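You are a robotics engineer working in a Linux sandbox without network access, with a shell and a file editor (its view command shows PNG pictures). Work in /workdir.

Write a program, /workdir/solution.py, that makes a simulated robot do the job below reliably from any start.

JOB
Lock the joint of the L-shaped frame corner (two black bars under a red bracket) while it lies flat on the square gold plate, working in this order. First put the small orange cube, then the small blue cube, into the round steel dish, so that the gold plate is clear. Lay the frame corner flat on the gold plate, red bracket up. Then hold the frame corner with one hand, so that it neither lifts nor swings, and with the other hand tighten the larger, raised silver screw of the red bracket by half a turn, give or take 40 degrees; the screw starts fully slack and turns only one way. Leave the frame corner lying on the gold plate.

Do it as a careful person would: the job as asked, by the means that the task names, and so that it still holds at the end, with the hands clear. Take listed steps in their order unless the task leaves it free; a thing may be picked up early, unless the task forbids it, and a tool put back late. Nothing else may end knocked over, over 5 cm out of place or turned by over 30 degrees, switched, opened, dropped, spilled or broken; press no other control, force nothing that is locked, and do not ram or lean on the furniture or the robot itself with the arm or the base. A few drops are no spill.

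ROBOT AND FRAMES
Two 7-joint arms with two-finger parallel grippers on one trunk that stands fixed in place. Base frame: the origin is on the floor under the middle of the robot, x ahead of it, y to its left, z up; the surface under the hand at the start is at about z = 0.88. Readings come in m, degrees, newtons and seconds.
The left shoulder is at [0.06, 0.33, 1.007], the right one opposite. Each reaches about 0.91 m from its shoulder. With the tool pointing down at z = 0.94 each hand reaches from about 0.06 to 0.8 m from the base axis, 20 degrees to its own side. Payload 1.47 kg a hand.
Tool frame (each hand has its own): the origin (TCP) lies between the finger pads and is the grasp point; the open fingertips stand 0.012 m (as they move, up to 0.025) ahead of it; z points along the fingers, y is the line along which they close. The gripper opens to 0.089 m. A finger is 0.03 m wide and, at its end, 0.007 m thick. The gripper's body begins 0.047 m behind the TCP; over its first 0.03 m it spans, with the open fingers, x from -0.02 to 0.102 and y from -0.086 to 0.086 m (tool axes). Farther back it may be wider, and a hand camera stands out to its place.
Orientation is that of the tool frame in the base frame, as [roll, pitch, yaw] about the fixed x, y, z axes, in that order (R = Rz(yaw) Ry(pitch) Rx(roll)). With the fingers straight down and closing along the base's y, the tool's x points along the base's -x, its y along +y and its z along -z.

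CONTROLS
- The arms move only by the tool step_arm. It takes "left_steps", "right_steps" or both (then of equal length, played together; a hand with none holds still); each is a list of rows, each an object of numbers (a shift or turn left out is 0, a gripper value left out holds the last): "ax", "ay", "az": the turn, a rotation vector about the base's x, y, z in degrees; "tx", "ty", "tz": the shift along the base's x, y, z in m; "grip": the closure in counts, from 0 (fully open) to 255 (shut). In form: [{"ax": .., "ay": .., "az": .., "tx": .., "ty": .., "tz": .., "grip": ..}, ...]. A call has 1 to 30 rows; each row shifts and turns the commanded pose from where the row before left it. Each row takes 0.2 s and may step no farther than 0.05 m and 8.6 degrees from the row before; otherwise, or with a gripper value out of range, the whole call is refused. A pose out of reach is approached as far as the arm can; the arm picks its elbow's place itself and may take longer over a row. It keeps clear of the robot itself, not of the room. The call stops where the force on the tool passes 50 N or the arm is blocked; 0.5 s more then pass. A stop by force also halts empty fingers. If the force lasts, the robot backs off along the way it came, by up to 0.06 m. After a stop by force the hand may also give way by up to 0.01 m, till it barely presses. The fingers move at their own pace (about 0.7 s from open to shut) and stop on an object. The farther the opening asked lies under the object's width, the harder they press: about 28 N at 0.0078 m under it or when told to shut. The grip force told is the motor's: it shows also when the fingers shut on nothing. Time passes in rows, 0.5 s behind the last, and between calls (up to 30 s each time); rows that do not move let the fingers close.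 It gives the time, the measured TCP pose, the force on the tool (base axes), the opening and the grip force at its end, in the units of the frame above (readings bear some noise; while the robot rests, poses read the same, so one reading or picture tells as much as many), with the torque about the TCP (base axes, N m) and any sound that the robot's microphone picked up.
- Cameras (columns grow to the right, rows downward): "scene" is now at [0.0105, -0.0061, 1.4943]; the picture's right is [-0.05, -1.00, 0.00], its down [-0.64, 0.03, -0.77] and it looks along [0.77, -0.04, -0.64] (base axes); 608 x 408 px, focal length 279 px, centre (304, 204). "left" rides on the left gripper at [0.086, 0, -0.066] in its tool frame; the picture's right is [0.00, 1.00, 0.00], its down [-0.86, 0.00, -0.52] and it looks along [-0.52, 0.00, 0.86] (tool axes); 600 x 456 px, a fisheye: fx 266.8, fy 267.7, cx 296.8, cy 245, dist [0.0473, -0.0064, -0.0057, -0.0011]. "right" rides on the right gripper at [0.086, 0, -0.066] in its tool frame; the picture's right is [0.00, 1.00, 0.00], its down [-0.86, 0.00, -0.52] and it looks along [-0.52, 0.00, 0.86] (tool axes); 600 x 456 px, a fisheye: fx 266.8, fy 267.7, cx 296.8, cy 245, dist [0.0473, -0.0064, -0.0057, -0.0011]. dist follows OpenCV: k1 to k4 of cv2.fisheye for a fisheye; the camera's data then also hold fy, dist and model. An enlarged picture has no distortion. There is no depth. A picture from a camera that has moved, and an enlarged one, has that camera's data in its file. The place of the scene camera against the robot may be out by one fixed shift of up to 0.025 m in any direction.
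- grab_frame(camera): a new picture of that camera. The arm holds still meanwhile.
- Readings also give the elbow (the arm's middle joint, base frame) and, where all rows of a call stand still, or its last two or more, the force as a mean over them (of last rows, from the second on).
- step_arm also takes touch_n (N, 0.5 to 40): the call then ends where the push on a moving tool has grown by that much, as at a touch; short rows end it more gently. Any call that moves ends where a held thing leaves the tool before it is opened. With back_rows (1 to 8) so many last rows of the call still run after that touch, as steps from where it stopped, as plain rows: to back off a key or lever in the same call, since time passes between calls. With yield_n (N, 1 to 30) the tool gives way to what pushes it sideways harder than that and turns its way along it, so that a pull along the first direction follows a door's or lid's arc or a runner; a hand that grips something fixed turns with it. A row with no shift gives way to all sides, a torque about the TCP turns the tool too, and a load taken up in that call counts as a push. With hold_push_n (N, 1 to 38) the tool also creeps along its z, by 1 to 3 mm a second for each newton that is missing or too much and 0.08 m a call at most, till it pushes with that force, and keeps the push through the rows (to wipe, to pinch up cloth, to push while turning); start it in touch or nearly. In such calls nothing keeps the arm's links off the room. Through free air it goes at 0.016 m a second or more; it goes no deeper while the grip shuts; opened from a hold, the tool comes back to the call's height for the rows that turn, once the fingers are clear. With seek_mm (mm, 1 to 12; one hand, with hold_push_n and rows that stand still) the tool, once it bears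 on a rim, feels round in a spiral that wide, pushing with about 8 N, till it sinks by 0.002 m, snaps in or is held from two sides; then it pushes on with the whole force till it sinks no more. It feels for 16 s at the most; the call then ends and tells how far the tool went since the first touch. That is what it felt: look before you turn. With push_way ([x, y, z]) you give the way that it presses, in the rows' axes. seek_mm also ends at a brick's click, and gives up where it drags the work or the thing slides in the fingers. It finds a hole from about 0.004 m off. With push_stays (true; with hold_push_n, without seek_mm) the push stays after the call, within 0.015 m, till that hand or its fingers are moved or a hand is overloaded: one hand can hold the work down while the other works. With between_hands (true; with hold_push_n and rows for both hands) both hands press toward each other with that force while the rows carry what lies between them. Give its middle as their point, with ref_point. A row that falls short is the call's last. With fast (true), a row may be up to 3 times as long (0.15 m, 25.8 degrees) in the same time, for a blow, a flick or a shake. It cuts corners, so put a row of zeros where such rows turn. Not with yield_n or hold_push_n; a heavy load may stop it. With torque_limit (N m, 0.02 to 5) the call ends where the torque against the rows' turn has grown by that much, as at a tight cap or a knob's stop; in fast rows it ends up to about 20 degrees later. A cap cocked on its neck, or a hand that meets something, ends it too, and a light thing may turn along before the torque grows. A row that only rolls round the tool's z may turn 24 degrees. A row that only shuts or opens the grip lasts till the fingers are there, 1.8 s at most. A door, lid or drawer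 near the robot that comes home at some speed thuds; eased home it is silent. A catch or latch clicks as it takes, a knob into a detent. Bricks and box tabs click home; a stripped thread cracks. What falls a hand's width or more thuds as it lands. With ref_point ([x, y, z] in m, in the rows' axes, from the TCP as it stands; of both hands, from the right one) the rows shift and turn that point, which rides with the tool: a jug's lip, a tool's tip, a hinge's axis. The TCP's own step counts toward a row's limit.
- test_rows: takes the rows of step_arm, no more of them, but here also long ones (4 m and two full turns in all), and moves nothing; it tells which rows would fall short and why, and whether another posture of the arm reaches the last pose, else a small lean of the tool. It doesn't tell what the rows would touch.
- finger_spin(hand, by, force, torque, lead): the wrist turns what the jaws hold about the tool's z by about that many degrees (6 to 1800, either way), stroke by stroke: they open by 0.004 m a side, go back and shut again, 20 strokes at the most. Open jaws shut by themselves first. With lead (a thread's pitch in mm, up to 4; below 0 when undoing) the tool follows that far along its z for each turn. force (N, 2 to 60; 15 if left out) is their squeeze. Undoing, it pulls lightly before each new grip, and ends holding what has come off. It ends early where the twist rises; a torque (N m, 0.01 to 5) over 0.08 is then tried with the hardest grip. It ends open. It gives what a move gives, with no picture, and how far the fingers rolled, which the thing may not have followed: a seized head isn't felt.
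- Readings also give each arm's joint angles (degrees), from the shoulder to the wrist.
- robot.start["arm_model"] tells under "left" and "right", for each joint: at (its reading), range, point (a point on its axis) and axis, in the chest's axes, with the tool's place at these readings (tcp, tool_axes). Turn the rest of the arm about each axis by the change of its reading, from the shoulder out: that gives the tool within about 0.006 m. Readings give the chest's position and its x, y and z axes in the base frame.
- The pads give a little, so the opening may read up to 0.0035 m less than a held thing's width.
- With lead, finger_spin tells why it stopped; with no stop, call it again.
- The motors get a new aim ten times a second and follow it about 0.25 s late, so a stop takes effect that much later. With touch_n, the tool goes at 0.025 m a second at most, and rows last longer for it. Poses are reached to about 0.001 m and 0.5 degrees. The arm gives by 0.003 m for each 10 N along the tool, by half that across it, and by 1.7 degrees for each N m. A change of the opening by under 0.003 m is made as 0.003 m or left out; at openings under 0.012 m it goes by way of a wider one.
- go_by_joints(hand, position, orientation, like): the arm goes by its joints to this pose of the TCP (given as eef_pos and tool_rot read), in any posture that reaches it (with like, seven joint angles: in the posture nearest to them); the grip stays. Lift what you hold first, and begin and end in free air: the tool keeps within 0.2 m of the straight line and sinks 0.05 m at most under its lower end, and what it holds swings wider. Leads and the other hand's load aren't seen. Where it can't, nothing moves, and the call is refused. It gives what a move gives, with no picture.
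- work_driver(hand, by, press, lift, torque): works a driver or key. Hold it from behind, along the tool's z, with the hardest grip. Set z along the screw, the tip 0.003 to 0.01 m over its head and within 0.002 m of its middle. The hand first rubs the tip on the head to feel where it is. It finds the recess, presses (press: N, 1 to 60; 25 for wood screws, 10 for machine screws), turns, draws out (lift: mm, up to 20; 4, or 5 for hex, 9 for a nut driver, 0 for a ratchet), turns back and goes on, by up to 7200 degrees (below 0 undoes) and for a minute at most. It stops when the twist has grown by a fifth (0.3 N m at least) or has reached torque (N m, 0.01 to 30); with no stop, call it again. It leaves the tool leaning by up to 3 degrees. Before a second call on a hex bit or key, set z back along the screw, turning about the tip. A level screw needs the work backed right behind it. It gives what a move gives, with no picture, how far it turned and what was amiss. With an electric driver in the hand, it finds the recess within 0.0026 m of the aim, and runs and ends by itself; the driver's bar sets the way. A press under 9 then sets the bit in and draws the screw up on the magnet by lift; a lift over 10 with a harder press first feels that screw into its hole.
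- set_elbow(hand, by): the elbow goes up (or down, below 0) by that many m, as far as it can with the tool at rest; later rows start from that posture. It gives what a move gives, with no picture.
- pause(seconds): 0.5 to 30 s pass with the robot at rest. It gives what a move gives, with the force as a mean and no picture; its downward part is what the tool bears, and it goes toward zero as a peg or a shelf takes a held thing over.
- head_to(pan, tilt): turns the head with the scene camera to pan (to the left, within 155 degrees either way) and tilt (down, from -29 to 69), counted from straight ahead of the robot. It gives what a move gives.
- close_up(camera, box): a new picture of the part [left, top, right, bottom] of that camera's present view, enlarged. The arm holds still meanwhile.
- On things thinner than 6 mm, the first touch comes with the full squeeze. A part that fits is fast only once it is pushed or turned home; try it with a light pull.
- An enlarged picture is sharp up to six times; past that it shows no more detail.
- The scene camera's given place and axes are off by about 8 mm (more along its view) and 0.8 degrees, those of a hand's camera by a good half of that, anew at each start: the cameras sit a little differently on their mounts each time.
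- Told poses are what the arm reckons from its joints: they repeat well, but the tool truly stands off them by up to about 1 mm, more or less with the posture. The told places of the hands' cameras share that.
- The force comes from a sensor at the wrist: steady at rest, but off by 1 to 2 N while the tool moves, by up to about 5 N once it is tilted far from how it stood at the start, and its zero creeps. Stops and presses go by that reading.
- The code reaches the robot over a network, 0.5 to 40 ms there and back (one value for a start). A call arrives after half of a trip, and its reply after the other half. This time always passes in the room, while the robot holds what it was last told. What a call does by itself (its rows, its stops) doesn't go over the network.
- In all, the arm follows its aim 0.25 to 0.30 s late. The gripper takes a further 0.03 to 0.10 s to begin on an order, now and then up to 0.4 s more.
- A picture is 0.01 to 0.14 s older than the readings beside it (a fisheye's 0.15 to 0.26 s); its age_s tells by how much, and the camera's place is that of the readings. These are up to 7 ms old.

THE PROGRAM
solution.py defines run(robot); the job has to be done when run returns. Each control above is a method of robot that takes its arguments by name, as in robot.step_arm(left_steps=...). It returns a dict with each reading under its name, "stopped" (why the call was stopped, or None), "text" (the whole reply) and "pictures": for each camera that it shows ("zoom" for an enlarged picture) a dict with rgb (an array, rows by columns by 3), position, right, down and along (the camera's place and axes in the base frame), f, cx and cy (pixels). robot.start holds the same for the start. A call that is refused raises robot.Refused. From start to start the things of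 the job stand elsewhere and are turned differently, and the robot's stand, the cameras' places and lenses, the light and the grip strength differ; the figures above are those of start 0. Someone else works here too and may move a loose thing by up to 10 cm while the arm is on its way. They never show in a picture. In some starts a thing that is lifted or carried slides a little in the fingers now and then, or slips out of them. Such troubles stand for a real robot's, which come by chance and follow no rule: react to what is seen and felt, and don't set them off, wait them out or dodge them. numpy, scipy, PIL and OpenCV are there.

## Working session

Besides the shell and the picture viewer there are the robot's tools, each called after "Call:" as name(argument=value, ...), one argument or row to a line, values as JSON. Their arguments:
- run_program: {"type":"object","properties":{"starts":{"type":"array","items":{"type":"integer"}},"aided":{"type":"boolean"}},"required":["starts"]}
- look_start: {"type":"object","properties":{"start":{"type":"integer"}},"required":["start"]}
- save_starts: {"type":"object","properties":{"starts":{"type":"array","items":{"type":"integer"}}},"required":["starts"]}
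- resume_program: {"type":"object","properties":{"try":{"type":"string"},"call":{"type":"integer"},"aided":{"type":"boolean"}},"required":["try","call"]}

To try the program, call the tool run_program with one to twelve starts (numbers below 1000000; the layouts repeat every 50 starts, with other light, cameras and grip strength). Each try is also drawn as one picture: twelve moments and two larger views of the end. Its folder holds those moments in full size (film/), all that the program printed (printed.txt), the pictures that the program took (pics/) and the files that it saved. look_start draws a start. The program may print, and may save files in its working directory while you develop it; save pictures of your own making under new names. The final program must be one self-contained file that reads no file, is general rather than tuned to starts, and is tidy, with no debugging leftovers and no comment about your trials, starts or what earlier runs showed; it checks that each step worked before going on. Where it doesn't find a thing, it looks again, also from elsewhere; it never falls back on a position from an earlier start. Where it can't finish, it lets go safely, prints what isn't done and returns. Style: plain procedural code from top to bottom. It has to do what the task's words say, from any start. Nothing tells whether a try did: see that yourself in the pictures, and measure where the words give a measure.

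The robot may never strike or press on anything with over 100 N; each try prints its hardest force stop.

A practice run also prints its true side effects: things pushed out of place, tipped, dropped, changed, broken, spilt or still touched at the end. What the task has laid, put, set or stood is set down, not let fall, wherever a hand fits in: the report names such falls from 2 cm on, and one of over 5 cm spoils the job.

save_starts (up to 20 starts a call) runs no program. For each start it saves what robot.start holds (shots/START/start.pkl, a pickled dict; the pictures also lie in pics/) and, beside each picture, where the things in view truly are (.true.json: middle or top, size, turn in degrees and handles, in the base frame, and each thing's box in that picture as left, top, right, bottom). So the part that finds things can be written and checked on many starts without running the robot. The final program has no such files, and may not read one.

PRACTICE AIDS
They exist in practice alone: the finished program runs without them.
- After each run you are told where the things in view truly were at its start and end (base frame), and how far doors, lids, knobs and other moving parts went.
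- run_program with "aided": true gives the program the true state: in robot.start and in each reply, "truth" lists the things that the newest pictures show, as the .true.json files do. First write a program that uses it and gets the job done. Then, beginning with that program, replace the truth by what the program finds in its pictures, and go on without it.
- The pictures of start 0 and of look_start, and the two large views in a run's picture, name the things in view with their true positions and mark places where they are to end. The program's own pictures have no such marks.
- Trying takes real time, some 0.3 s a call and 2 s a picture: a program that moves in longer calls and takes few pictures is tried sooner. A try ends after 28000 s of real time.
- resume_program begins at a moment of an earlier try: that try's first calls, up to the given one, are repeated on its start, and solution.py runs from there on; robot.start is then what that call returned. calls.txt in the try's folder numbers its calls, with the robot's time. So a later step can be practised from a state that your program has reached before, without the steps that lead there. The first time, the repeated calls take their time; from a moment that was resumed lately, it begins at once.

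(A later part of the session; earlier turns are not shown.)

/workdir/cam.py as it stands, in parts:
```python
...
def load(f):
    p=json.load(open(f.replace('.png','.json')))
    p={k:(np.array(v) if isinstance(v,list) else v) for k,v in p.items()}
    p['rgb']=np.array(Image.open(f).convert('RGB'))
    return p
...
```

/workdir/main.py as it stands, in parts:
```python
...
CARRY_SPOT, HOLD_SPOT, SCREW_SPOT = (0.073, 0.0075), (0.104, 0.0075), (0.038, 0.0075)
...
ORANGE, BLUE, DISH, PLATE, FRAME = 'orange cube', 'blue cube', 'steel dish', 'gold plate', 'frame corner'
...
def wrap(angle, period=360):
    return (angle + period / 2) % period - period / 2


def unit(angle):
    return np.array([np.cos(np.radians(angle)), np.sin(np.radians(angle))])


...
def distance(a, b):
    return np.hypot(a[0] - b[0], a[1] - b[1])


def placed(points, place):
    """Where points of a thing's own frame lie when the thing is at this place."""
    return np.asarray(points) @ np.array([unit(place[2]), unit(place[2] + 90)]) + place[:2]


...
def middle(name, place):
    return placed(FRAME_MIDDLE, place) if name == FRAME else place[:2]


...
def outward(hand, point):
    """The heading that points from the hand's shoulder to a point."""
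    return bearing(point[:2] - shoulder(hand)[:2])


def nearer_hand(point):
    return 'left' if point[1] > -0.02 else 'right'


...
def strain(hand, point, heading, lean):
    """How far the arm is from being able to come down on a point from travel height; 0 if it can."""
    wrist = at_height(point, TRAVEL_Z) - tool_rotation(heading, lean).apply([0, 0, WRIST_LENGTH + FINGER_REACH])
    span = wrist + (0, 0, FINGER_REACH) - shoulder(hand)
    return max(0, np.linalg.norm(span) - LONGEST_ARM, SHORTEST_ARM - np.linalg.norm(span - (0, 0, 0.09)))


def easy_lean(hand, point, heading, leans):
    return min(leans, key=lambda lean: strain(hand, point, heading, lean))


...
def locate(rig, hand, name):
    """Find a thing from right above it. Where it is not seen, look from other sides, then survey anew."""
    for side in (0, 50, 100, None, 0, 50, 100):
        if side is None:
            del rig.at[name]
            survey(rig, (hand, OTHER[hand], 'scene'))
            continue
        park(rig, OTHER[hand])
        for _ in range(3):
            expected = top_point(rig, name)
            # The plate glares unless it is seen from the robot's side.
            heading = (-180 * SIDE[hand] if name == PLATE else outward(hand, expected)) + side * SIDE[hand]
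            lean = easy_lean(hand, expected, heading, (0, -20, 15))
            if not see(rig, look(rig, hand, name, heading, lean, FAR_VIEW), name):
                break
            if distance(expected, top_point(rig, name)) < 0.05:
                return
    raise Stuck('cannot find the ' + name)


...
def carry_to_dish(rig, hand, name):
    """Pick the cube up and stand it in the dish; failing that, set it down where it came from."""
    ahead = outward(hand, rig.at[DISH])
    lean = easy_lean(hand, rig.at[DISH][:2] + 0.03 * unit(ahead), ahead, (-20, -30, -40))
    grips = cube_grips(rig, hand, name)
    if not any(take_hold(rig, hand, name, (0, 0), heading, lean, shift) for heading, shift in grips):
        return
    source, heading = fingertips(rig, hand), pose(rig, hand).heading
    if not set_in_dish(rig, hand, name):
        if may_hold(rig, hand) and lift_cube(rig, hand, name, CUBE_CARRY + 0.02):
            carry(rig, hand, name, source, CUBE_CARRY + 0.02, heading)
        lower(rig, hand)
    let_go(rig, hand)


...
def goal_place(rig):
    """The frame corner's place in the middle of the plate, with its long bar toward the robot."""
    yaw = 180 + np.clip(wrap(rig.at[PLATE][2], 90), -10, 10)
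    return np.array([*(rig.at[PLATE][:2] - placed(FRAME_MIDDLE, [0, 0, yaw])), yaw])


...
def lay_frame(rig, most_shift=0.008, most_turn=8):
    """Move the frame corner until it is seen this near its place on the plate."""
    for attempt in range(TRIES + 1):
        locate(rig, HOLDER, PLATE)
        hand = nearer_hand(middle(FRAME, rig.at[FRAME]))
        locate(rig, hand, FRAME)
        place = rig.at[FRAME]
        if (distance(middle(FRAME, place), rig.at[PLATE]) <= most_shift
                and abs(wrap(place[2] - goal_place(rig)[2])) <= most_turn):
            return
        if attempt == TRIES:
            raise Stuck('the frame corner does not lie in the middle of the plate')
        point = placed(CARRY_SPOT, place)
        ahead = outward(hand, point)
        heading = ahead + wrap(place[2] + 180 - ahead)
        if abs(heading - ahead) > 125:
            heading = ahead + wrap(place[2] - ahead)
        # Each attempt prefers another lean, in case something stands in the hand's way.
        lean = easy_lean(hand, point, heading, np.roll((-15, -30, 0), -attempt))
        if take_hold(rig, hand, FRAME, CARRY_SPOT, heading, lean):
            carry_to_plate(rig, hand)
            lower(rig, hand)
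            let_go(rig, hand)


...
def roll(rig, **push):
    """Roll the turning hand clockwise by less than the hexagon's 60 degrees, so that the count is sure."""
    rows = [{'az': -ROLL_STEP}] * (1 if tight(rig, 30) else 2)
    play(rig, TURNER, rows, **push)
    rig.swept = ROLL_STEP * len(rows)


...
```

Call:
run_program(
  starts=[300,301,302,303,304,305,306,307,308,309,310,311],
  aided=true,
)

```text
start 300: the program ran to its end; ended at 335 s after 218 calls; force stops 0; side effects: none; picture: runs/045_start300/film.png
truly, at the start (base frame, m): orange test cube middle [0.47, 0.02, 0.891], turned -90.0 degrees; steel parts dish middle [0.653, -0.011, 0.901], turned 167.0 degrees; blue test cube middle [0.43, 0.08, 0.891], turned -90.0 degrees; frame corner middle [0.441, -0.29, 0.889], turned 124.0 degrees; gold build plate top [0.45, 0.05, 0.881], turned -90.0 degrees; frame corner screw middle [0.479, -0.291, 0.902], turned to 0.0 degrees (shut 0.0, open 1440.0); gold build plate middle [0.45, 0.05, 0.881], turned -90.0 degrees; spares case latch middle [0.606, -0.28, 0.965], slid to 0.0 (shut 0.0, open 0.026); spares case lid middle [0.666, -0.323, 0.977], turned to -0.0 degrees (shut 0.0, open 96.0); spares case middle [0.664, -0.321, 0.924], turned -125.0 degrees
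truly, at the end (base frame, m): orange test cube middle [0.607, -0.008, 0.904], turned -178.0 degrees; steel parts dish middle [0.653, -0.011, 0.901], turned 167.0 degrees; blue test cube middle [0.674, -0.025, 0.904], turned -120.0 degrees; frame corner middle [0.451, 0.051, 0.891], turned -179.0 degrees; gold build plate top [0.45, 0.05, 0.881], turned -90.0 degrees; frame corner screw middle [0.472, 0.083, 0.903], turned to 184.3 degrees (shut 0.0, open 1440.0); spares case latch middle [0.606, -0.28, 0.965], slid to 0.0 (shut 0.0, open 0.026); glass wash jar middle [0.59, 0.47, 0.925], turned -90.0 degrees; spares case lid middle [0.666, -0.323, 0.977], turned to -0.0 degrees (shut 0.0, open 96.0)
truly, parts that move: frame corner screw turns from 0 (shut) to 1440 (open) degrees: 0 at the start, 0 to 184.3 on the way, 184.3 at the end; spares case latch slides from 0 (shut) to 26 (open) mm: 0 at the start, 0 to 0 on the way, 0 at the end; spares case lid turns from 0 (shut) to 96 (open) degrees: -0 at the start, -0 to -0 on the way, -0 at the end; filament dryer dial turns from 0 (shut) to 180 (open) degrees: 0 at the start, 0 to 0 on the way, 0 at the end; printer door turns from 0 (shut) to 100 (open) degrees: 57.1 at the start, 57.1 to 57.1 on the way, 57.1 at the end
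55 !! STOP stopped in row 3 (right hand): the held thing left the tool; the commanded pose is now the measured one
83 !! STOP stopped in row 4 (left hand): the held thing left the tool; the commanded pose is now the measured one
Done: the screw is tightened by 184 degrees.

start 301: the program ran to its end; ended at 316 s after 215 calls; force stops 0; side effects: none; picture: runs/045_start301/film.png
truly, at the start (base frame, m): orange test cube middle [0.47, -0.03, 0.891], turned -90.0 degrees; steel parts dish middle [0.621, -0.079, 0.901], turned -27.0 degrees; blue test cube middle [0.43, 0.03, 0.891], turned -90.0 degrees; frame corner middle [0.356, -0.202, 0.889], turned -155.0 degrees; gold build plate top [0.45, 0.0, 0.881], turned -90.0 degrees; frame corner screw middle [0.363, -0.165, 0.902], turned to 0.0 degrees (shut 0.0, open 1440.0); gold build plate middle [0.45, 0.0, 0.881], turned -90.0 degrees; spares case latch middle [0.606, -0.33, 0.965], slid to 0.0 (shut 0.0, open 0.026); spares case lid middle [0.666, -0.373, 0.977], turned to -0.0 degrees (shut 0.0, open 96.0)
truly, at the end (base frame, m): orange test cube middle [0.644, -0.068, 0.904], turned -156.0 degrees; steel parts dish middle [0.621, -0.079, 0.901], turned -27.0 degrees; blue test cube middle [0.6, -0.088, 0.904], turned -66.0 degrees; frame corner middle [0.452, -0.002, 0.891], turned -180.0 degrees; gold build plate top [0.45, 0.0, 0.881], turned -90.0 degrees; frame corner screw middle [0.474, 0.029, 0.903], turned to 183.4 degrees (shut 0.0, open 1440.0); spares case latch middle [0.606, -0.33, 0.965], slid to 0.0 (shut 0.0, open 0.026); glass wash jar middle [0.59, 0.42, 0.925], turned -90.0 degrees; spares case lid middle [0.666, -0.373, 0.977], turned to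 -0.0 degrees (shut 0.0, open 96.0); wire brush middle [0.59, 0.64, 0.9], turned -87.0 degrees
truly, parts that move: frame corner screw turns from 0 (shut) to 1440 (open) degrees: 0 at the start, 0 to 183.4 on the way, 183.4 at the end; spares case latch slides from 0 (shut) to 26 (open) mm: 0 at the start, 0 to 0 on the way, 0 at the end; spares case lid turns from 0 (shut) to 96 (open) degrees: -0 at the start, -0 to -0 on the way, -0 at the end; filament dryer dial turns from 0 (shut) to 180 (open) degrees: 0 at the start, 0 to 0 on the way, 0 at the end
Done: the screw is tightened by 183 degrees.

start 302: the program ran to its end; ended at 317 s after 198 calls; force stops 0; side effects: none; picture: runs/045_start302/film.png
truly, at the start (base frame, m): orange test cube middle [0.42, -0.03, 0.891], turned -90.0 degrees; steel parts dish middle [0.569, -0.026, 0.901], turned -100.0 degrees; blue test cube middle [0.38, 0.03, 0.891], turned -90.0 degrees; frame corner middle [0.28, -0.145, 0.889], turned 26.0 degrees; gold build plate top [0.4, 0.0, 0.881], turned -90.0 degrees; frame corner screw middle [0.274, -0.183, 0.902], turned to -0.0 degrees (shut 0.0, open 1440.0); gold build plate middle [0.4, 0.0, 0.881], turned -90.0 degrees; spares case latch middle [0.556, -0.33, 0.965], slid to 0.0 (shut 0.0, open 0.026); spares case lid middle [0.616, -0.373, 0.977], turned to -0.0 degrees (shut 0.0, open 96.0); spares case middle [0.614, -0.371, 0.924], turned -125.0 degrees; glass wash jar middle [0.54, 0.42, 0.925], turned -90.0 degrees
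truly, at the end (base frame, m): orange test cube middle [0.591, -0.04, 0.904], turned -125.0 degrees; steel parts dish middle [0.569, -0.026, 0.901], turned -100.0 degrees; blue test cube middle [0.557, -0.004, 0.904], turned -149.0 degrees; frame corner middle [0.403, 0.003, 0.891], turned 179.0 degrees; gold build plate top [0.4, 0.0, 0.881], turned -90.0 degrees; frame corner screw middle [0.426, 0.034, 0.903], turned to 185.3 degrees (shut 0.0, open 1440.0); spares case latch middle [0.556, -0.33, 0.965], slid to 0.0 (shut 0.0, open 0.026); glass wash jar middle [0.54, 0.42, 0.925], turned -90.0 degrees; spares case lid middle [0.616, -0.373, 0.977], turned to -0.0 degrees (shut 0.0, open 96.0); spares case middle [0.614, -0.371, 0.924], turned -125.0 degrees; wire brush middle [0.54, 0.64, 0.9], turned -87.0 degrees
truly, parts that move: frame corner screw turns from 0 (shut) to 1440 (open) degrees: -0 at the start, -0 to 185.3 on the way, 185.3 at the end; spares case latch slides from 0 (shut) to 26 (open) mm: 0 at the start, 0 to 0 on the way, 0 at the end; spares case lid turns from 0 (shut) to 96 (open) degrees: -0 at the start, -0 to -0 on the way, -0 at the end; filament dryer dial turns from 0 (shut) to 180 (open) degrees: 0 at the start, 0 to 0 on the way, 0 at the end
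Done: the screw is tightened by 185 degrees.

start 303: the program ran to its end; ended at 390 s after 245 calls; force stops 0; side effects: none; picture: runs/045_start303/film.png
truly, at the start (base frame, m): orange test cube middle [0.52, 0.02, 0.891], turned -90.0 degrees; steel parts dish middle [0.642, -0.064, 0.901], turned 93.0 degrees; blue test cube middle [0.48, 0.08, 0.891], turned -90.0 degrees; frame corner middle [0.503, -0.205, 0.889], turned 89.0 degrees; gold build plate top [0.5, 0.05, 0.881], turned -90.0 degrees; gold build plate middle [0.5, 0.05, 0.881], turned -90.0 degrees; spares case latch middle [0.656, -0.28, 0.965], slid to 0.0 (shut 0.0, open 0.026); spares case lid middle [0.716, -0.323, 0.977], turned to -0.0 degrees (shut 0.0, open 96.0)
truly, at the end (base frame, m): orange test cube middle [0.667, -0.052, 0.904], turned -66.0 degrees; steel parts dish middle [0.642, -0.064, 0.901], turned 93.0 degrees; blue test cube middle [0.619, -0.073, 0.904], turned -65.0 degrees; frame corner middle [0.499, 0.05, 0.891], turned 180.0 degrees; gold build plate top [0.5, 0.05, 0.881], turned -90.0 degrees; frame corner screw middle [0.521, 0.082, 0.903], turned to 182.8 degrees (shut 0.0, open 1440.0); glass wash jar middle [0.64, 0.47, 0.925], turned -90.0 degrees; spares case latch middle [0.656, -0.28, 0.965], slid to 0.0 (shut 0.0, open 0.026)
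truly, parts that move: spares case latch slides from 0 (shut) to 26 (open) mm: 0 at the start, 0 to 0 on the way, 0 at the end; spares case lid turns from 0 (shut) to 96 (open) degrees: -0 at the start, -0 to -0 on the way, -0 at the end; frame corner screw turns from 0 (shut) to 1440 (open) degrees: 0 at the start, 0 to 182.8 on the way, 182.8 at the end; side camera turns from -40 (shut) to 40 (open) degrees: -0 at the start, -0 to -0 on the way, -0 at the end; filament dryer dial turns from 0 (shut) to 180 (open) degrees: 0 at the start, 0 to 0 on the way, 0 at the end; printer door turns from 0 (shut) to 100 (open) degrees: 57.1 at the start, 57.1 to 57.1 on the way, 57.1 at the end
127 !! STOP stopped in row 6 (right hand): the held thing left the tool; the commanded pose is now the measured one
Done: the screw is tightened by 184 degrees.

start 304: the program ran to its end; ended at 343 s after 216 calls; force stops 0; side effects: none; picture: runs/045_start304/film.png
truly, at the start (base frame, m): orange test cube middle [0.47, -0.03, 0.891], turned -90.0 degrees; steel parts dish middle [0.631, -0.03, 0.901], turned 136.0 degrees; blue test cube middle [0.43, 0.03, 0.891], turned -90.0 degrees; frame corner middle [0.428, -0.234, 0.889], turned 21.0 degrees; gold build plate top [0.45, 0.0, 0.881], turned -90.0 degrees; spares case latch middle [0.606, -0.33, 0.965], slid to 0.0 (shut 0.0, open 0.026); gold build plate middle [0.45, 0.0, 0.881], turned -90.0 degrees; spares case lid middle [0.666, -0.373, 0.977], turned to -0.0 degrees (shut 0.0, open 96.0)
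truly, at the end (base frame, m): orange test cube middle [0.653, -0.018, 0.904], turned -62.0 degrees; steel parts dish middle [0.631, -0.03, 0.901], turned 136.0 degrees; blue test cube middle [0.61, -0.041, 0.904], turned -62.0 degrees; frame corner middle [0.451, -0.003, 0.891], turned -180.0 degrees; gold build plate top [0.45, 0.0, 0.881], turned -90.0 degrees; frame corner screw middle [0.472, 0.028, 0.903], turned to 175.9 degrees (shut 0.0, open 1440.0); spares case latch middle [0.606, -0.33, 0.965], slid to 0.0 (shut 0.0, open 0.026); glass wash jar middle [0.59, 0.42, 0.925], turned -90.0 degrees; spares case lid middle [0.666, -0.373, 0.977], turned to -0.0 degrees (shut 0.0, open 96.0); wire brush middle [0.59, 0.64, 0.9], turned -87.0 degrees
truly, parts that move: spares case latch slides from 0 (shut) to 26 (open) mm: 0 at the start, 0 to 0 on the way, 0 at the end; spares case lid turns from 0 (shut) to 96 (open) degrees: -0 at the start, -0 to -0 on the way, -0 at the end; filament dryer dial turns from 0 (shut) to 180 (open) degrees: 0 at the start, 0 to 0 on the way, 0 at the end; frame corner screw turns from 0 (shut) to 1440 (open) degrees: -0 at the start, -0 to 175.9 on the way, 175.9 at the end; printer door turns from 0 (shut) to 100 (open) degrees: 57.1 at the start, 57.1 to 57.1 on the way, 57.1 at the end
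Done: the screw is tightened by 177 degrees.

start 305: the program ran to its end; ended at 308 s after 199 calls; force stops 0; side effects: none; picture: runs/045_start305/film.png
truly, at the start (base frame, m): orange test cube middle [0.47, 0.02, 0.891], turned -90.0 degrees; steel parts dish middle [0.659, -0.057, 0.901], turned 158.0 degrees; blue test cube middle [0.43, 0.08, 0.891], turned -90.0 degrees; frame corner middle [0.38, -0.299, 0.889], turned -169.0 degrees; gold build plate top [0.45, 0.05, 0.881], turned -90.0 degrees; frame corner screw middle [0.396, -0.264, 0.902], turned to -0.0 degrees (shut 0.0, open 1440.0); gold build plate middle [0.45, 0.05, 0.881], turned -90.0 degrees; spares case latch middle [0.606, -0.28, 0.965], slid to 0.0 (shut 0.0, open 0.026); spares case lid middle [0.666, -0.323, 0.977], turned to -0.0 degrees (shut 0.0, open 96.0); spares case middle [0.664, -0.321, 0.924], turned -125.0 degrees
truly, at the end (base frame, m): orange test cube middle [0.682, -0.046, 0.904], turned -65.0 degrees; steel parts dish middle [0.659, -0.057, 0.901], turned 158.0 degrees; blue test cube middle [0.638, -0.067, 0.904], turned -155.0 degrees; frame corner middle [0.453, 0.045, 0.891], turned 180.0 degrees; gold build plate top [0.45, 0.05, 0.881], turned -90.0 degrees; frame corner screw middle [0.475, 0.076, 0.903], turned to 184.1 degrees (shut 0.0, open 1440.0); glass wash jar middle [0.59, 0.47, 0.925], turned -90.0 degrees; spares case latch middle [0.606, -0.28, 0.965], slid to 0.0 (shut 0.0, open 0.026); spares case lid middle [0.666, -0.323, 0.977], turned to -0.0 degrees (shut 0.0, open 96.0)
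truly, parts that move: frame corner screw turns from 0 (shut) to 1440 (open) degrees: -0 at the start, -0 to 184.1 on the way, 184.1 at the end; spares case latch slides from 0 (shut) to 26 (open) mm: 0 at the start, 0 to 0 on the way, 0 at the end; spares case lid turns from 0 (shut) to 96 (open) degrees: -0 at the start, -0 to -0 on the way, -0 at the end; filament dryer dial turns from 0 (shut) to 180 (open) degrees: 0 at the start, 0 to 0 on the way, 0 at the end; printer door turns from 0 (shut) to 100 (open) degrees: 57.1 at the start, 57.1 to 57.1 on the way, 57.1 at the end
Done: the screw is tightened by 184 degrees.

start 306: the program ran to its end; ended at 307 s after 205 calls; force stops 0; side effects: none; picture: runs/045_start306/film.png
truly, at the start (base frame, m): orange test cube middle [0.47, 0.02, 0.891], turned -90.0 degrees; steel parts dish middle [0.668, 0.151, 0.901], turned 46.0 degrees; blue test cube middle [0.43, 0.08, 0.891], turned -90.0 degrees; frame corner middle [0.323, 0.035, 0.889], turned 99.0 degrees; gold build plate top [0.45, 0.05, 0.881], turned -90.0 degrees; frame corner screw middle [0.357, 0.018, 0.902], turned to 0.0 degrees (shut 0.0, open 1440.0); spares case latch middle [0.606, -0.28, 0.965], slid to 0.0 (shut 0.0, open 0.026); gold build plate middle [0.45, 0.05, 0.881], turned -90.0 degrees; spares case lid middle [0.666, -0.323, 0.977], turned to -0.0 degrees (shut 0.0, open 96.0); spares case middle [0.664, -0.321, 0.924], turned -125.0 degrees
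truly, at the end (base frame, m): orange test cube middle [0.692, 0.143, 0.904], turned -106.0 degrees; steel parts dish middle [0.668, 0.151, 0.901], turned 46.0 degrees; blue test cube middle [0.646, 0.156, 0.904], turned -106.0 degrees; frame corner middle [0.451, 0.046, 0.891], turned -179.0 degrees; gold build plate top [0.45, 0.05, 0.881], turned -90.0 degrees; frame corner screw middle [0.472, 0.078, 0.903], turned to 171.5 degrees (shut 0.0, open 1440.0); glass wash jar middle [0.59, 0.47, 0.925], turned -90.0 degrees; spares case latch middle [0.606, -0.28, 0.965], slid to 0.0 (shut 0.0, open 0.026); spares case lid middle [0.666, -0.323, 0.977], turned to -0.0 degrees (shut 0.0, open 96.0)
truly, parts that move: frame corner screw turns from 0 (shut) to 1440 (open) degrees: 0 at the start, 0 to 171.5 on the way, 171.5 at the end; spares case latch slides from 0 (shut) to 26 (open) mm: 0 at the start, 0 to 0 on the way, 0 at the end; spares case lid turns from 0 (shut) to 96 (open) degrees: -0 at the start, -0 to -0 on the way, -0 at the end; filament dryer dial turns from 0 (shut) to 180 (open) degrees: 0 at the start, 0 to 0 on the way, 0 at the end; filament dryer lid turns from 0 (shut) to 105 (open) degrees: -0 at the start, -0 to -0 on the way, -0 at the end
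Done: the screw is tightened by 173 degrees.

start 307: the program ran to its end; ended at 367 s after 232 calls; force stops 0; side effects: none; picture: runs/045_start307/film.png
truly, at the start (base frame, m): orange test cube middle [0.52, 0.02, 0.891], turned -90.0 degrees; steel parts dish middle [0.723, 0.02, 0.901], turned -174.0 degrees; blue test cube middle [0.48, 0.08, 0.891], turned -90.0 degrees; frame corner middle [0.527, -0.115, 0.889], turned 24.0 degrees; gold build plate top [0.5, 0.05, 0.881], turned -90.0 degrees; gold build plate middle [0.5, 0.05, 0.881], turned -90.0 degrees; spares case latch middle [0.656, -0.28, 0.965], slid to 0.0 (shut 0.0, open 0.026); spares case lid middle [0.716, -0.323, 0.977], turned to -0.0 degrees (shut 0.0, open 96.0)
truly, at the end (base frame, m): orange test cube middle [0.747, 0.008, 0.904], turned -115.0 degrees; steel parts dish middle [0.723, 0.02, 0.901], turned -174.0 degrees; blue test cube middle [0.701, 0.027, 0.904], turned -116.0 degrees; frame corner middle [0.496, 0.044, 0.891], turned -179.0 degrees; gold build plate top [0.5, 0.05, 0.881], turned -90.0 degrees; frame corner screw middle [0.517, 0.076, 0.903], turned to 169.1 degrees (shut 0.0, open 1440.0); glass wash jar middle [0.64, 0.47, 0.925], turned -90.0 degrees; spares case latch middle [0.656, -0.28, 0.965], slid to 0.0 (shut 0.0, open 0.026)
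truly, parts that move: spares case latch slides from 0 (shut) to 26 (open) mm: 0 at the start, 0 to 0 on the way, 0 at the end; spares case lid turns from 0 (shut) to 96 (open) degrees: -0 at the start, -0 to -0 on the way, -0 at the end; frame corner screw turns from 0 (shut) to 1440 (open) degrees: 0 at the start, 0 to 169.1 on the way, 169.1 at the end; filament dryer dial turns from 0 (shut) to 180 (open) degrees: 0 at the start, 0 to 0 on the way, 0 at the end; printer door turns from 0 (shut) to 100 (open) degrees: 57.1 at the start, 57.1 to 57.1 on the way, 57.1 at the end
108 !! STOP stopped in row 4 (right hand): the held thing left the tool; the commanded pose is now the measured one
130 !! right hand out of reach, approached as far as the arm can: row 1 (row 1: the arm is stretched; short by 0.004 m and 0.0 deg
133 !! right hand out of reach, approached as far as the arm can: row 2 (row 2: the arm is stretched; short by 0.005 m and 0.0 deg
134 !! right hand out of reach, approached as far as the arm can: row 1 (row 1: the arm is stretched; short by 0.015 m and 0.0 deg
Done: the screw is tightened by 171 degrees.

start 308: the program ran to its end; ended at 318 s after 209 calls; force stops 0; side effects: none; picture: runs/045_start308/film.png
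truly, at the start (base frame, m): orange test cube middle [0.42, 0.02, 0.891], turned -90.0 degrees; steel parts dish middle [0.572, 0.07, 0.901], turned 169.0 degrees; blue test cube middle [0.38, 0.08, 0.891], turned -90.0 degrees; frame corner middle [0.294, -0.251, 0.889], turned 105.0 degrees; gold build plate top [0.4, 0.05, 0.881], turned -90.0 degrees; frame corner screw middle [0.33, -0.264, 0.902], turned to 0.0 degrees (shut 0.0, open 1440.0); spares case latch middle [0.556, -0.28, 0.965], slid to 0.0 (shut 0.0, open 0.026); gold build plate middle [0.4, 0.05, 0.881], turned -90.0 degrees; spares case lid middle [0.616, -0.323, 0.977], turned to -0.0 degrees (shut 0.0, open 96.0); spares case middle [0.614, -0.321, 0.924], turned -125.0 degrees
truly, at the end (base frame, m): orange test cube middle [0.594, 0.059, 0.904], turned -117.0 degrees; steel parts dish middle [0.572, 0.07, 0.901], turned 169.0 degrees; blue test cube middle [0.55, 0.08, 0.904], turned -117.0 degrees; frame corner middle [0.401, 0.048, 0.891], turned -179.0 degrees; gold build plate top [0.4, 0.051, 0.881], turned -90.0 degrees; frame corner screw middle [0.422, 0.08, 0.903], turned to 193.1 degrees (shut 0.0, open 1440.0); spares case latch middle [0.556, -0.28, 0.965], slid to 0.0 (shut 0.0, open 0.026); glass wash jar middle [0.54, 0.47, 0.925], turned -90.0 degrees; spares case lid middle [0.616, -0.323, 0.977], turned to -0.0 degrees (shut 0.0, open 96.0); spares case middle [0.614, -0.321, 0.924], turned -125.0 degrees; wire brush middle [0.54, 0.69, 0.9], turned -87.0 degrees
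truly, parts that move: frame corner screw turns from 0 (shut) to 1440 (open) degrees: 0 at the start, 0 to 193.1 on the way, 193.1 at the end; spares case latch slides from 0 (shut) to 26 (open) mm: 0 at the start, 0 to 0 on the way, 0 at the end; spares case lid turns from 0 (shut) to 96 (open) degrees: -0 at the start, -0 to -0 on the way, -0 at the end; filament dryer dial turns from 0 (shut) to 180 (open) degrees: 0 at the start, 0 to 0 on the way, 0 at the end
Done: the screw is tightened by 193 degrees.

start 309: the program ran to its end; ended at 299 s after 195 calls; force stops 0; side effects: none; picture: runs/045_start309/film.png
truly, at the start (base frame, m): orange test cube middle [0.47, -0.03, 0.891], turned -90.0 degrees; steel parts dish middle [0.647, 0.021, 0.901], turned -64.0 degrees; blue test cube middle [0.43, 0.03, 0.891], turned -90.0 degrees; frame corner middle [0.36, -0.262, 0.889], turned 124.0 degrees; gold build plate top [0.45, 0.0, 0.881], turned -90.0 degrees; frame corner screw middle [0.398, -0.263, 0.902], turned to 0.0 degrees (shut 0.0, open 1440.0); spares case latch middle [0.606, -0.33, 0.965], slid to 0.0 (shut 0.0, open 0.026); gold build plate middle [0.45, 0.0, 0.881], turned -90.0 degrees; spares case lid middle [0.666, -0.373, 0.977], turned to -0.0 degrees (shut 0.0, open 96.0); spares case middle [0.664, -0.371, 0.924], turned -125.0 degrees; glass wash jar middle [0.59, 0.42, 0.925], turned -90.0 degrees
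truly, at the end (base frame, m): orange test cube middle [0.668, 0.01, 0.904], turned -118.0 degrees; steel parts dish middle [0.647, 0.021, 0.901], turned -64.0 degrees; blue test cube middle [0.626, 0.032, 0.904], turned -118.0 degrees; frame corner middle [0.451, 0.0, 0.891], turned 179.0 degrees; gold build plate top [0.45, 0.0, 0.881], turned -90.0 degrees; frame corner screw middle [0.474, 0.031, 0.903], turned to 183.4 degrees (shut 0.0, open 1440.0); spares case latch middle [0.606, -0.33, 0.965], slid to 0.0 (shut 0.0, open 0.026); glass wash jar middle [0.59, 0.42, 0.925], turned -90.0 degrees; spares case lid middle [0.666, -0.373, 0.977], turned to -0.0 degrees (shut 0.0, open 96.0); wire brush middle [0.59, 0.64, 0.9], turned -87.0 degrees
truly, parts that move: frame corner screw turns from 0 (shut) to 1440 (open) degrees: 0 at the start, 0 to 183.4 on the way, 183.4 at the end; spares case latch slides from 0 (shut) to 26 (open) mm: 0 at the start, 0 to 0 on the way, 0 at the end; spares case lid turns from 0 (shut) to 96 (open) degrees: -0 at the start, -0 to -0 on the way, -0 at the end; filament dryer dial turns from 0 (shut) to 180 (open) degrees: 0 at the start, 0 to 0 on the way, 0 at the end
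Done: the screw is tightened by 183 degrees.

start 310: the program ran to its end; ended at 330 s after 199 calls; force stops 0; side effects: none; picture: runs/045_start310/film.png
truly, at the start (base frame, m): orange test cube middle [0.47, 0.02, 0.891], turned -90.0 degrees; steel parts dish middle [0.594, -0.021, 0.901], turned -175.0 degrees; blue test cube middle [0.43, 0.08, 0.891], turned -90.0 degrees; frame corner middle [0.385, -0.353, 0.889], turned -113.0 degrees; gold build plate top [0.45, 0.05, 0.881], turned -90.0 degrees; frame corner screw middle [0.365, -0.321, 0.902], turned to 0.0 degrees (shut 0.0, open 1440.0); gold build plate middle [0.45, 0.05, 0.881], turned -90.0 degrees; spares case latch middle [0.606, -0.28, 0.965], slid to 0.0 (shut 0.0, open 0.026); spares case lid middle [0.666, -0.323, 0.977], turned to -0.0 degrees (shut 0.0, open 96.0)
truly, at the end (base frame, m): orange test cube middle [0.618, -0.036, 0.904], turned -123.0 degrees; steel parts dish middle [0.594, -0.021, 0.901], turned -175.0 degrees; blue test cube middle [0.583, 0.002, 0.904], turned -150.0 degrees; frame corner middle [0.45, 0.052, 0.891], turned 180.0 degrees; gold build plate top [0.45, 0.05, 0.881], turned -90.0 degrees; frame corner screw middle [0.472, 0.083, 0.903], turned to 182.3 degrees (shut 0.0, open 1440.0); glass wash jar middle [0.59, 0.47, 0.925], turned -90.0 degrees; spares case latch middle [0.606, -0.28, 0.965], slid to 0.0 (shut 0.0, open 0.026); spares case lid middle [0.666, -0.323, 0.977], turned to -0.0 degrees (shut 0.0, open 96.0)
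truly, parts that move: frame corner screw turns from 0 (shut) to 1440 (open) degrees: 0 at the start, 0 to 182.3 on the way, 182.3 at the end; spares case latch slides from 0 (shut) to 26 (open) mm: 0 at the start, 0 to 0 on the way, 0 at the end; spares case lid turns from 0 (shut) to 96 (open) degrees: -0 at the start, -0 to -0 on the way, -0 at the end; filament dryer dial turns from 0 (shut) to 180 (open) degrees: 0 at the start, 0 to 0 on the way, 0 at the end; printer door turns from 0 (shut) to 100 (open) degrees: 57.1 at the start, 57.1 to 57.1 on the way, 57.1 at the end
Done: the screw is tightened by 182 degrees.

start 311: the program ran to its end; ended at 296 s after 195 calls; force stops 0; side effects: none; picture: runs/045_start311/film.png
truly, at the start (base frame, m): orange test cube middle [0.52, 0.07, 0.891], turned -90.0 degrees; steel parts dish middle [0.684, 0.067, 0.901], turned 109.0 degrees; blue test cube middle [0.48, 0.13, 0.891], turned -90.0 degrees; frame corner middle [0.426, -0.15, 0.889], turned -164.0 degrees; gold build plate top [0.5, 0.1, 0.881], turned -90.0 degrees; gold build plate middle [0.5, 0.1, 0.881], turned -90.0 degrees; spares case latch middle [0.656, -0.23, 0.965], slid to 0.0 (shut 0.0, open 0.026); spares case lid middle [0.716, -0.273, 0.977], turned to -0.0 degrees (shut 0.0, open 96.0)
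truly, at the end (base frame, m): orange test cube middle [0.706, 0.057, 0.904], turned -23.0 degrees; steel parts dish middle [0.684, 0.067, 0.901], turned 109.0 degrees; blue test cube middle [0.662, 0.076, 0.904], turned -113.0 degrees; frame corner middle [0.501, 0.098, 0.891], turned 180.0 degrees; gold build plate top [0.5, 0.1, 0.881], turned -90.0 degrees; frame corner screw middle [0.523, 0.129, 0.903], turned to 181.9 degrees (shut 0.0, open 1440.0); glass wash jar middle [0.64, 0.52, 0.925], turned -90.0 degrees
truly, parts that move: spares case latch slides from 0 (shut) to 26 (open) mm: 0 at the start, 0 to 0 on the way, 0 at the end; spares case lid turns from 0 (shut) to 96 (open) degrees: -0 at the start, -0 to -0 on the way, -0 at the end; frame corner screw turns from 0 (shut) to 1440 (open) degrees: -0 at the start, -0 to 181.9 on the way, 181.9 at the end; filament dryer dial turns from 0 (shut) to 180 (open) degrees: 0 at the start, 0 to 0 on the way, 0 at the end
Done: the screw is tightened by 183 degrees.
```

```bash
cd /workdir && grep -v "screw\|fingers" runs/045_start307/log.txt | cut -c1-200 | sed -n 36,62p; echo; grep -v "screw\|fingers" runs/045_start300/log.txt | cut -c1-200 | sed -n 18,50p
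```

```text
  083_left orange cube OK  m 0.88 c 0.99 [0.7473 0.006 ] 64.9 err [ 0.3 -2. ] yaw -0.1
85 lower left [] -> 0.8932159777180806 [0.6886, 0.0333, 0.9253] h -26 l -30 w 0.02 22.1 F [-0.2, -0.1, 0.2] T [0.02, -0.06, 0.01] elb 1.24
  090_left steel dish OK  m 0.78 c 0.80 [0.7234 0.0176] 6.6 err [ 0.4 -2.4] yaw 0.0
  093_left blue cube OK  m 0.83 c 1.00 [0.7011 0.0256] 65.0 err [ 0.1 -1.4] yaw 1.0
  096_left gold plate OK  m 0.65 c 0.91 [0.501  0.0471] 90.5 err [ 1.  -2.9] yaw 0.5
  100_right frame corner OK  m 0.76 c 0.96 [ 0.5269 -0.1152] 23.5 err [-0.1 -0.2] yaw -0.5
  103_right frame corner OK  m 0.78 c 0.96 [ 0.5265 -0.1148] 23.7 err [-0.5  0.2] yaw -0.3
106 take_hold right ['frame corner'] -> True [0.5452, -0.1404, 0.9094] h 23 l -15 w 0.0152 21.6 F [-0.3, -0.1, 0.3] T [0.04, -0.13, 0.0] elb 1.30
108 !! STOP stopped in row 4 (right hand): the held thing left the tool; the commanded pose is now the measured one
108 !! carry right ['frame corner'] -> False [0.5266, -0.077, 0.9354] h 23 l -15 w 0.0 16.2 F [-0.7, -0.2, 0.5] T [0.02, -0.07, -0.01] elb 1.30
108 lower right [] -> 0.904332225429728 [0.5266, -0.077, 0.9354] h 23 l -15 w 0.0 16.2 F [-0.7, -0.2, 0.5] T [0.02, -0.07, -0.01] elb 1.30
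  114_left gold plate OK  m 0.65 c 0.91 [0.5002 0.0469] 1.2 err [ 0.2 -3.1] yaw 1.2
  118_right frame corner OK  m 0.76 c 0.94 [ 0.5236 -0.0859] 19.1 err [-0.4 -0.9] yaw 0.1
  121_right frame corner OK  m 0.76 c 0.96 [ 0.5234 -0.0854] 19.2 err [-0.6 -0.4] yaw 0.2
124 take_hold right ['frame corner'] -> True [0.5327, -0.1154, 0.9128] h 19 l -30 w 0.0152 21.8 F [-1.1, -0.1, 1.0] T [-0.05, -0.1, -0.01] elb 1.30
130 !! right hand out of reach, approached as far as the arm can: row 1 (row 1: the arm is stretched; short by 0.004 m and 0.0 degrees)
130 !! carry right ['frame corner'] -> False [0.4969, 0.0778, 0.9352] h 181 l -30 w 0.0152 21.9 F [0.3, 0.7, -0.7] T [-0.07, 0.04, 0.05] elb 1.09
131 lower right [] -> 0.8822159777180807 [0.4969, 0.0773, 0.9143] h 181 l -30 w 0.0152 21.6 F [0.5, 0.6, 0.6] T [-0.04, 0.05, 0.03] elb 1.11
133 !! right hand out of reach, approached as far as the arm can: row 2 (row 2: the arm is stretched; short by 0.005 m and 0.0 degrees)
134 !! right hand out of reach, approached as far as the arm can: row 1 (row 1: the arm is stretched; short by 0.015 m and 0.0 degrees)
  138_left gold plate OK  m 0.45 c 0.68 [0.501  0.0485] 90.2 err [ 1.  -1.5] yaw 0.2
  141_left frame corner OK  m 0.65 c 0.93 [0.4962 0.0438] 181.9 err [ 0.2 -2.2] yaw 0.9
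  144_left frame corner OK  m 0.73 c 0.95 [0.4958 0.0446] 181.4 err [-0.2 -1.4] yaw 0.4
147 take_hold left ['frame corner'] -> True [0.4362, 0.0749, 0.9124] h -179 l 35 w 0.0152 21.7 F [0.0, 0.2, 0.0] T [-0.03, -0.01, -0.01] elb 1.29
  mount [-3.1  0.1  8.1  1.2 -0.9  2.6] [0.517  0.0752] miss 0.06
163 station [0.517  0.0752 0.926 ] [0.5169, 0.0755, 0.9261]
  216_left gold plate OK  m 0.45 c 0.69 [0.5013 0.0479] 0.3 err [ 1.3 -2.1] yaw 0.3

  039_right steel dish OK  m 0.87 c 0.88 [ 0.6518 -0.011 ] 14.8 err [-1.2 -0. ] yaw 0.0
  042_right orange cube OK  m 0.93 c 0.98 [0.4696 0.0202] 89.5 err [-0.4  0.2] yaw -0.5
  044_right blue cube OK  m 0.84 c 0.87 [0.4296 0.0806] 90.0 err [-0.4  0.6] yaw 0.0
  044_right frame corner OK  m 0.65 c 0.89 [ 0.4392 -0.292 ] 124.2 err [-1.8 -2. ] yaw 0.2
  047_right orange cube OK  m 0.90 c 1.00 [0.4689 0.0199] -0.2 err [-1.1 -0.1] yaw -0.2
50 take_hold right ['orange cube'] -> True [0.4601, 0.0198, 0.9124] h -0 l -20 w 0.0202 28.0 F [-0.3, 0.0, 0.3] T [0.01, -0.02, 0.0] elb 1.29
  054_right steel dish OK  m 0.76 c 0.80 [ 0.6531 -0.0104] 5.1 err [0.1 0.6] yaw 0.0
  054_right blue cube NONE m 0.00 c 0.02 [0.459  0.0704] -26.6 err [29.  -9.6] yaw -26.6
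55 !! STOP stopped in row 3 (right hand): the held thing left the tool; the commanded pose is now the measured one
55 !! carry right ['orange cube'] -> False [0.65, -0.0113, 0.9611] h 28 l -20 w 0.0 22.7 F [-0.4, -0.2, 0.3] T [0.03, -0.05, -0.02] elb 1.25
55 lower right [] -> 0.9295169595080386 [0.65, -0.0113, 0.9611] h 28 l -20 w 0.0 22.7 F [-0.4, -0.2, 0.3] T [0.03, -0.05, -0.02] elb 1.25
  061_left steel dish OK  m 0.83 c 0.87 [ 0.6502 -0.0106] 10.8 err [-2.8  0.4] yaw 0.0
  064_left orange cube OK  m 0.77 c 0.85 [ 0.6061 -0.0079] 37.0 err [-0.9  0.1] yaw 29.0 TILT 90
  067_left orange cube OK  m 0.78 c 0.99 [ 0.606  -0.0079] 37.4 err [-1.   0.1] yaw 29.4 TILT 90
  070_left steel dish OK  m 0.83 c 0.87 [ 0.6505 -0.0107] 9.2 err [-2.5  0.3] yaw 0.0
  073_left blue cube OK  m 0.79 c 0.93 [0.429  0.0807] 90.2 err [-1.   0.7] yaw 0.2
  075_left orange cube NONE m 0.00 c 0.00 [ 0.456  -0.1579] 0.0 err [-151.  -149.9] yaw -8.0 TILT 90
  075_left frame corner NONE m 0.00 c 0.00 [ 0.4152 -0.4308] 0.0 err [ -25.8 -140.8] yaw -124.0
  078_left blue cube OK  m 0.78 c 0.98 [0.4291 0.0804] 0.8 err [-0.9  0.4] yaw 0.8
81 take_hold left ['blue cube'] -> True [0.4208, 0.081, 0.9128] h 1 l -20 w 0.0202 28.2 F [-0.1, -0.3, 0.3] T [0.05, 0.0, 0.01] elb 1.30
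83 !! STOP stopped in row 4 (left hand): the held thing left the tool; the commanded pose is now the measured one
83 !! carry left ['blue cube'] -> False [0.4779, 0.0598, 0.9605] h -8 l -20 w 0.0 20.8 F [-0.1, -0.4, 0.1] T [0.06, 0.0, 0.02] elb 1.30
83 lower left [] -> 0.9289075360200744 [0.4779, 0.0598, 0.9605] h -8 l -20 w 0.0 20.8 F [-0.1, -0.4, 0.1] T [0.06, 0.0, 0.02] elb 1.30
  088_left steel dish OK  m 0.83 c 0.85 [ 0.6503 -0.0106] 10.9 err [-2.7  0.4] yaw 0.0
  091_left blue cube OK  m 0.85 c 0.81 [0.3527 0.0814] 111.6 err [-0.3 -0.6] yaw 0.6 TILT 90
  094_left blue cube OK  m 0.77 c 0.93 [0.3522 0.0823] 21.8 err [-0.8  0.3] yaw 0.8 TILT 90
  096_left orange cube NONE m 0.00 c 0.00 [ 0.456  -0.1579] 0.0 err [-151.  -149.9] yaw -8.0 TILT 90
  096_left frame corner NONE m 0.00 c 0.00 [ 0.4152 -0.4308] 0.0 err [ -25.8 -140.8] yaw -124.0
  099_left blue cube OK  m 0.76 c 0.98 [0.3517 0.0822] 21.3 err [-1.3  0.2] yaw 0.3 TILT 90
102 take_hold left ['blue cube'] -> True [0.3483, 0.091, 0.9127] h -69 l -20 w 0.0202 28.1 F [1.1, -0.5, 0.2] T [0.06, 0.15, -0.03] elb 1.29
  106_left steel dish OK  m 0.77 c 0.80 [ 0.6513 -0.0108] 10.9 err [-1.7  0.2] yaw 0.0
  106_left orange cube OK  m 0.57 c 0.59 [ 0.5946 -0.0187] 51.0 err [-12.4 -10.7] yaw 43.0 TILT 90
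108 lower left [] -> 0.8952797973937977 [0.6654, -0.02, 0.9269] h -30 l -20 w 0.0202 28.2 F [0.3, -0.3, 0.8] T [0.06, 0.06, 0.01] elb 1.22
```

```bash
cd /workdir && python3 - <<'E'
s=open('main.py').read()
s=s.replace('''def easy_lean(hand, point, heading, leans):
    return min(leans, key=lambda lean: strain(hand, point, heading, lean))
''','''def easy_lean(hand, leans, *stops):
    """The first of the leans that strains the arm least at these stops, each a point and a heading."""
    return min(leans, key=lambda lean: max(strain(hand, *stop, lean) for stop in stops))
''')
s=s.replace("lean = easy_lean(hand, expected, heading, (0, -20, 15))","lean = easy_lean(hand, (0, -20, 15), (expected, heading))")
s=s.replace("lean = easy_lean(hand, rig.at[DISH][:2] + 0.03 * unit(ahead), ahead, (-20, -30, -40))","lean = easy_lean(hand, (-20, -30, -40), (rig.at[DISH][:2] + 0.03 * unit(ahead), ahead))")
s=s.replace('''        place = rig.at[FRAME]
        if (distance(middle(FRAME, place), rig.at[PLATE]) <= most_shift
                and abs(wrap(place[2] - goal_place(rig)[2])) <= most_turn):
            return
''','''        place, goal = rig.at[FRAME], goal_place(rig)
        if distance(middle(FRAME, place), rig.at[PLATE]) <= most_shift and abs(wrap(place[2] - goal[2])) <= most_turn:
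            return
''')
s=s.replace('''        lean = easy_lean(hand, point, heading, np.roll((-15, -30, 0), -attempt))
''','''        lean = easy_lean(hand, np.roll((-15, -30, 0), -attempt), (point, heading),
                         (placed(CARRY_SPOT, goal), heading + goal[2] - place[2]))
''')
open('main.py','w').write(s)
E
grep -n easy_lean main.py; awk 'length>120' main.py
cat > mc_lean.py <<'E'
import numpy as np, main as m
from types import SimpleNamespace
rng=np.random.default_rng(0)
rel=np.array([(-0.009,-0.34),(-0.094,-0.202),(-0.12,-0.145),(0.003,-0.255),(-0.022,-0.234),(-0.07,-0.349),(-0.127,-0.015),(0.027,-0.165),(-0.106,-0.301),(-0.09,-0.262),(-0.065,-0.403),(-0.074,-0.25),(0.161,-0.108)])
out=[]
for i in range(6000):
    P=np.array([rng.choice([.4,.45,.5]),rng.choice([0,.05,.1]),0])
    mid=P[:2]+rel[rng.integers(len(rel))]+rng.normal(0,0.025,2); yaw=rng.uniform(0,360)
    place=np.array([*(mid-m.placed(m.FRAME_MIDDLE,[0,0,yaw])),yaw])
    rig=SimpleNamespace(at={m.PLATE:P}); goal=m.goal_place(rig); hand=m.nearer_hand(mid)
    point=m.placed(m.CARRY_SPOT,place); ahead=m.outward(hand,point)
    heading=ahead+m.wrap(place[2]+180-ahead)
    if abs(heading-ahead)>125: heading=ahead+m.wrap(place[2]-ahead)
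    stops=(point,heading),(m.placed(m.CARRY_SPOT,goal),heading+goal[2]-place[2])
    l=m.easy_lean(hand,(-15,-30,0),*stops)
    out.append((l,m.strain(hand,*stops[0],l),m.strain(hand,*stops[1],l),hand=='left',*mid,yaw,*P[:2],heading-ahead))
out=np.array(out); np.set_printoptions(precision=3,suppress=True,linewidth=160)
print({l:int((out[:,0]==l).sum()) for l in(-15,-30,0)})
for k in (1,2): print('strain',k,np.mean(out[:,k]>0),np.mean(out[:,k]>0.015),out[:,k].max())
print(out[np.argsort(-out[:,1:3].max(axis=1))[:200:20]])
E
python3 mc_lean.py
```

```text
133:def easy_lean(hand, leans, *stops):
459:            lean = easy_lean(hand, (0, -20, 15), (expected, heading))
623:    lean = easy_lean(hand, (-20, -30, -40), (rig.at[DISH][:2] + 0.03 * unit(ahead), ahead))
693:        lean = easy_lean(hand, np.roll((-15, -30, 0), -attempt), (point, heading),
{-15: 5756, -30: 16, 0: 228}
strain 1 0.006 0.003833333333333333 0.09751364951846075
strain 2 0.0008333333333333334 0.0008333333333333334 0.02976511296100126
[[   0.       0.098    0.       1.       0.688   -0.014   58.698    0.5      0.1    -93.47 ]
 [   0.       0.026    0.       0.       0.668   -0.032  351.732    0.5      0.1    -31.546]
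 [ -15.       0.       0.       0.       0.424   -0.25   224.725    0.4      0.05    29.032]
 [ -15.       0.       0.       0.       0.424   -0.151   36.16     0.4      0.05    13.843]
 [ -15.       0.       0.       0.       0.431   -0.299  190.552    0.5      0.       0.953]
 [ -15.       0.       0.       0.       0.367   -0.249  358.996    0.45     0.05    -9.846]
 [ -15.       0.       0.       0.       0.315   -0.306  105.867    0.4      0.1    -83.178]
 [ -15.       0.       0.       0.       0.306   -0.024  344.28     0.4      0.     116.759]
 [ -15.       0.       0.       0.       0.404   -0.404   30.147    0.45     0.      44.52 ]
 [ -15.       0.       0.       0.       0.358   -0.234   90.829    0.45     0.    -107.543]]
```

```bash
cd /workdir && python3 - <<'E'
import json,glob,numpy as np
for s in range(20):
    T={}
    for f in glob.glob(f'shots/{s}/**/*.true.json',recursive=True):
        d=json.load(open(f)); d=d if isinstance(d,list) else d.get('things',d)
        for t in d:
            if 'centre' in t: T[t['name']]=t
    try:
        P=np.array(T['gold build plate']['centre'][:2]);F=np.array(T['frame corner']['centre'][:2]);D=np.array(T['steel parts dish']['centre'][:2])
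        print(s,P,'F',F,np.round(F-P,3),round(T['frame corner']['yaw']),'r %.2f'%np.hypot(*F),'D',D,np.round(D-P,3))
    except KeyError as e: print(s,'missing',e)
E
```

```text
0 [0.45 0.05] F [ 0.441 -0.29 ] [-0.009 -0.34 ] 124 r 0.53 D [ 0.653 -0.011] [ 0.203 -0.061]
1 [0.45 0.  ] F [ 0.356 -0.202] [-0.094 -0.202] -155 r 0.41 D [ 0.621 -0.079] [ 0.171 -0.079]
2 [0.4 0. ] F [ 0.28  -0.145] [-0.12  -0.145] 26 r 0.32 D [ 0.569 -0.026] [ 0.169 -0.026]
3 [0.5  0.05] F [ 0.503 -0.205] [ 0.003 -0.255] 89 r 0.54 D [ 0.642 -0.064] [ 0.142 -0.114]
4 [0.45 0.  ] F [ 0.428 -0.234] [-0.022 -0.234] 21 r 0.49 D [ 0.631 -0.03 ] [ 0.181 -0.03 ]
5 [0.45 0.05] F [ 0.38  -0.299] [-0.07  -0.349] -169 r 0.48 D [ 0.659 -0.057] [ 0.209 -0.107]
6 [0.45 0.05] F [0.323 0.035] [-0.127 -0.015] 99 r 0.32 D [0.668 0.151] [0.218 0.101]
7 [0.5  0.05] F [ 0.527 -0.114] [ 0.027 -0.164] 24 r 0.54 D [0.723 0.02 ] [ 0.223 -0.03 ]
8 [0.4  0.05] F [ 0.294 -0.251] [-0.106 -0.301] 105 r 0.39 D [0.572 0.07 ] [0.172 0.02 ]
9 [0.45 0.  ] F [ 0.36  -0.262] [-0.09  -0.262] 124 r 0.45 D [0.647 0.021] [0.197 0.021]
10 [0.45 0.05] F [ 0.385 -0.353] [-0.065 -0.403] -113 r 0.52 D [ 0.594 -0.021] [ 0.144 -0.071]
11 [0.5 0.1] F [ 0.426 -0.15 ] [-0.074 -0.25 ] -164 r 0.45 D [0.684 0.067] [ 0.184 -0.033]
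12 [0.5  0.05] F [ 0.492 -0.117] [-0.008 -0.167] -20 r 0.51 D [0.699 0.069] [0.199 0.019]
13 [0.5 0. ] F [ 0.373 -0.086] [-0.127 -0.086] -83 r 0.38 D [ 0.659 -0.069] [ 0.159 -0.069]
14 [0.45 0.05] F [ 0.611 -0.058] [ 0.161 -0.108] -13 r 0.61 D [0.65  0.156] [0.2   0.106]
15 [0.45 0.05] F [0.308 0.031] [-0.142 -0.019] -91 r 0.31 D [0.611 0.067] [0.161 0.017]
16 [0.4  0.05] F [ 0.343 -0.247] [-0.057 -0.297] 34 r 0.42 D [ 0.54  -0.062] [ 0.14  -0.112]
17 [0.5  0.05] F [ 0.472 -0.133] [-0.028 -0.183] -177 r 0.49 D [0.674 0.098] [0.174 0.048]
18 [0.45 0.05] F [ 0.437 -0.218] [-0.013 -0.268] 44 r 0.49 D [0.602 0.078] [0.152 0.028]
19 [0.45 0.  ] F [ 0.355 -0.122] [-0.095 -0.122] -18 r 0.38 D [ 0.66  -0.031] [ 0.21  -0.031]
```

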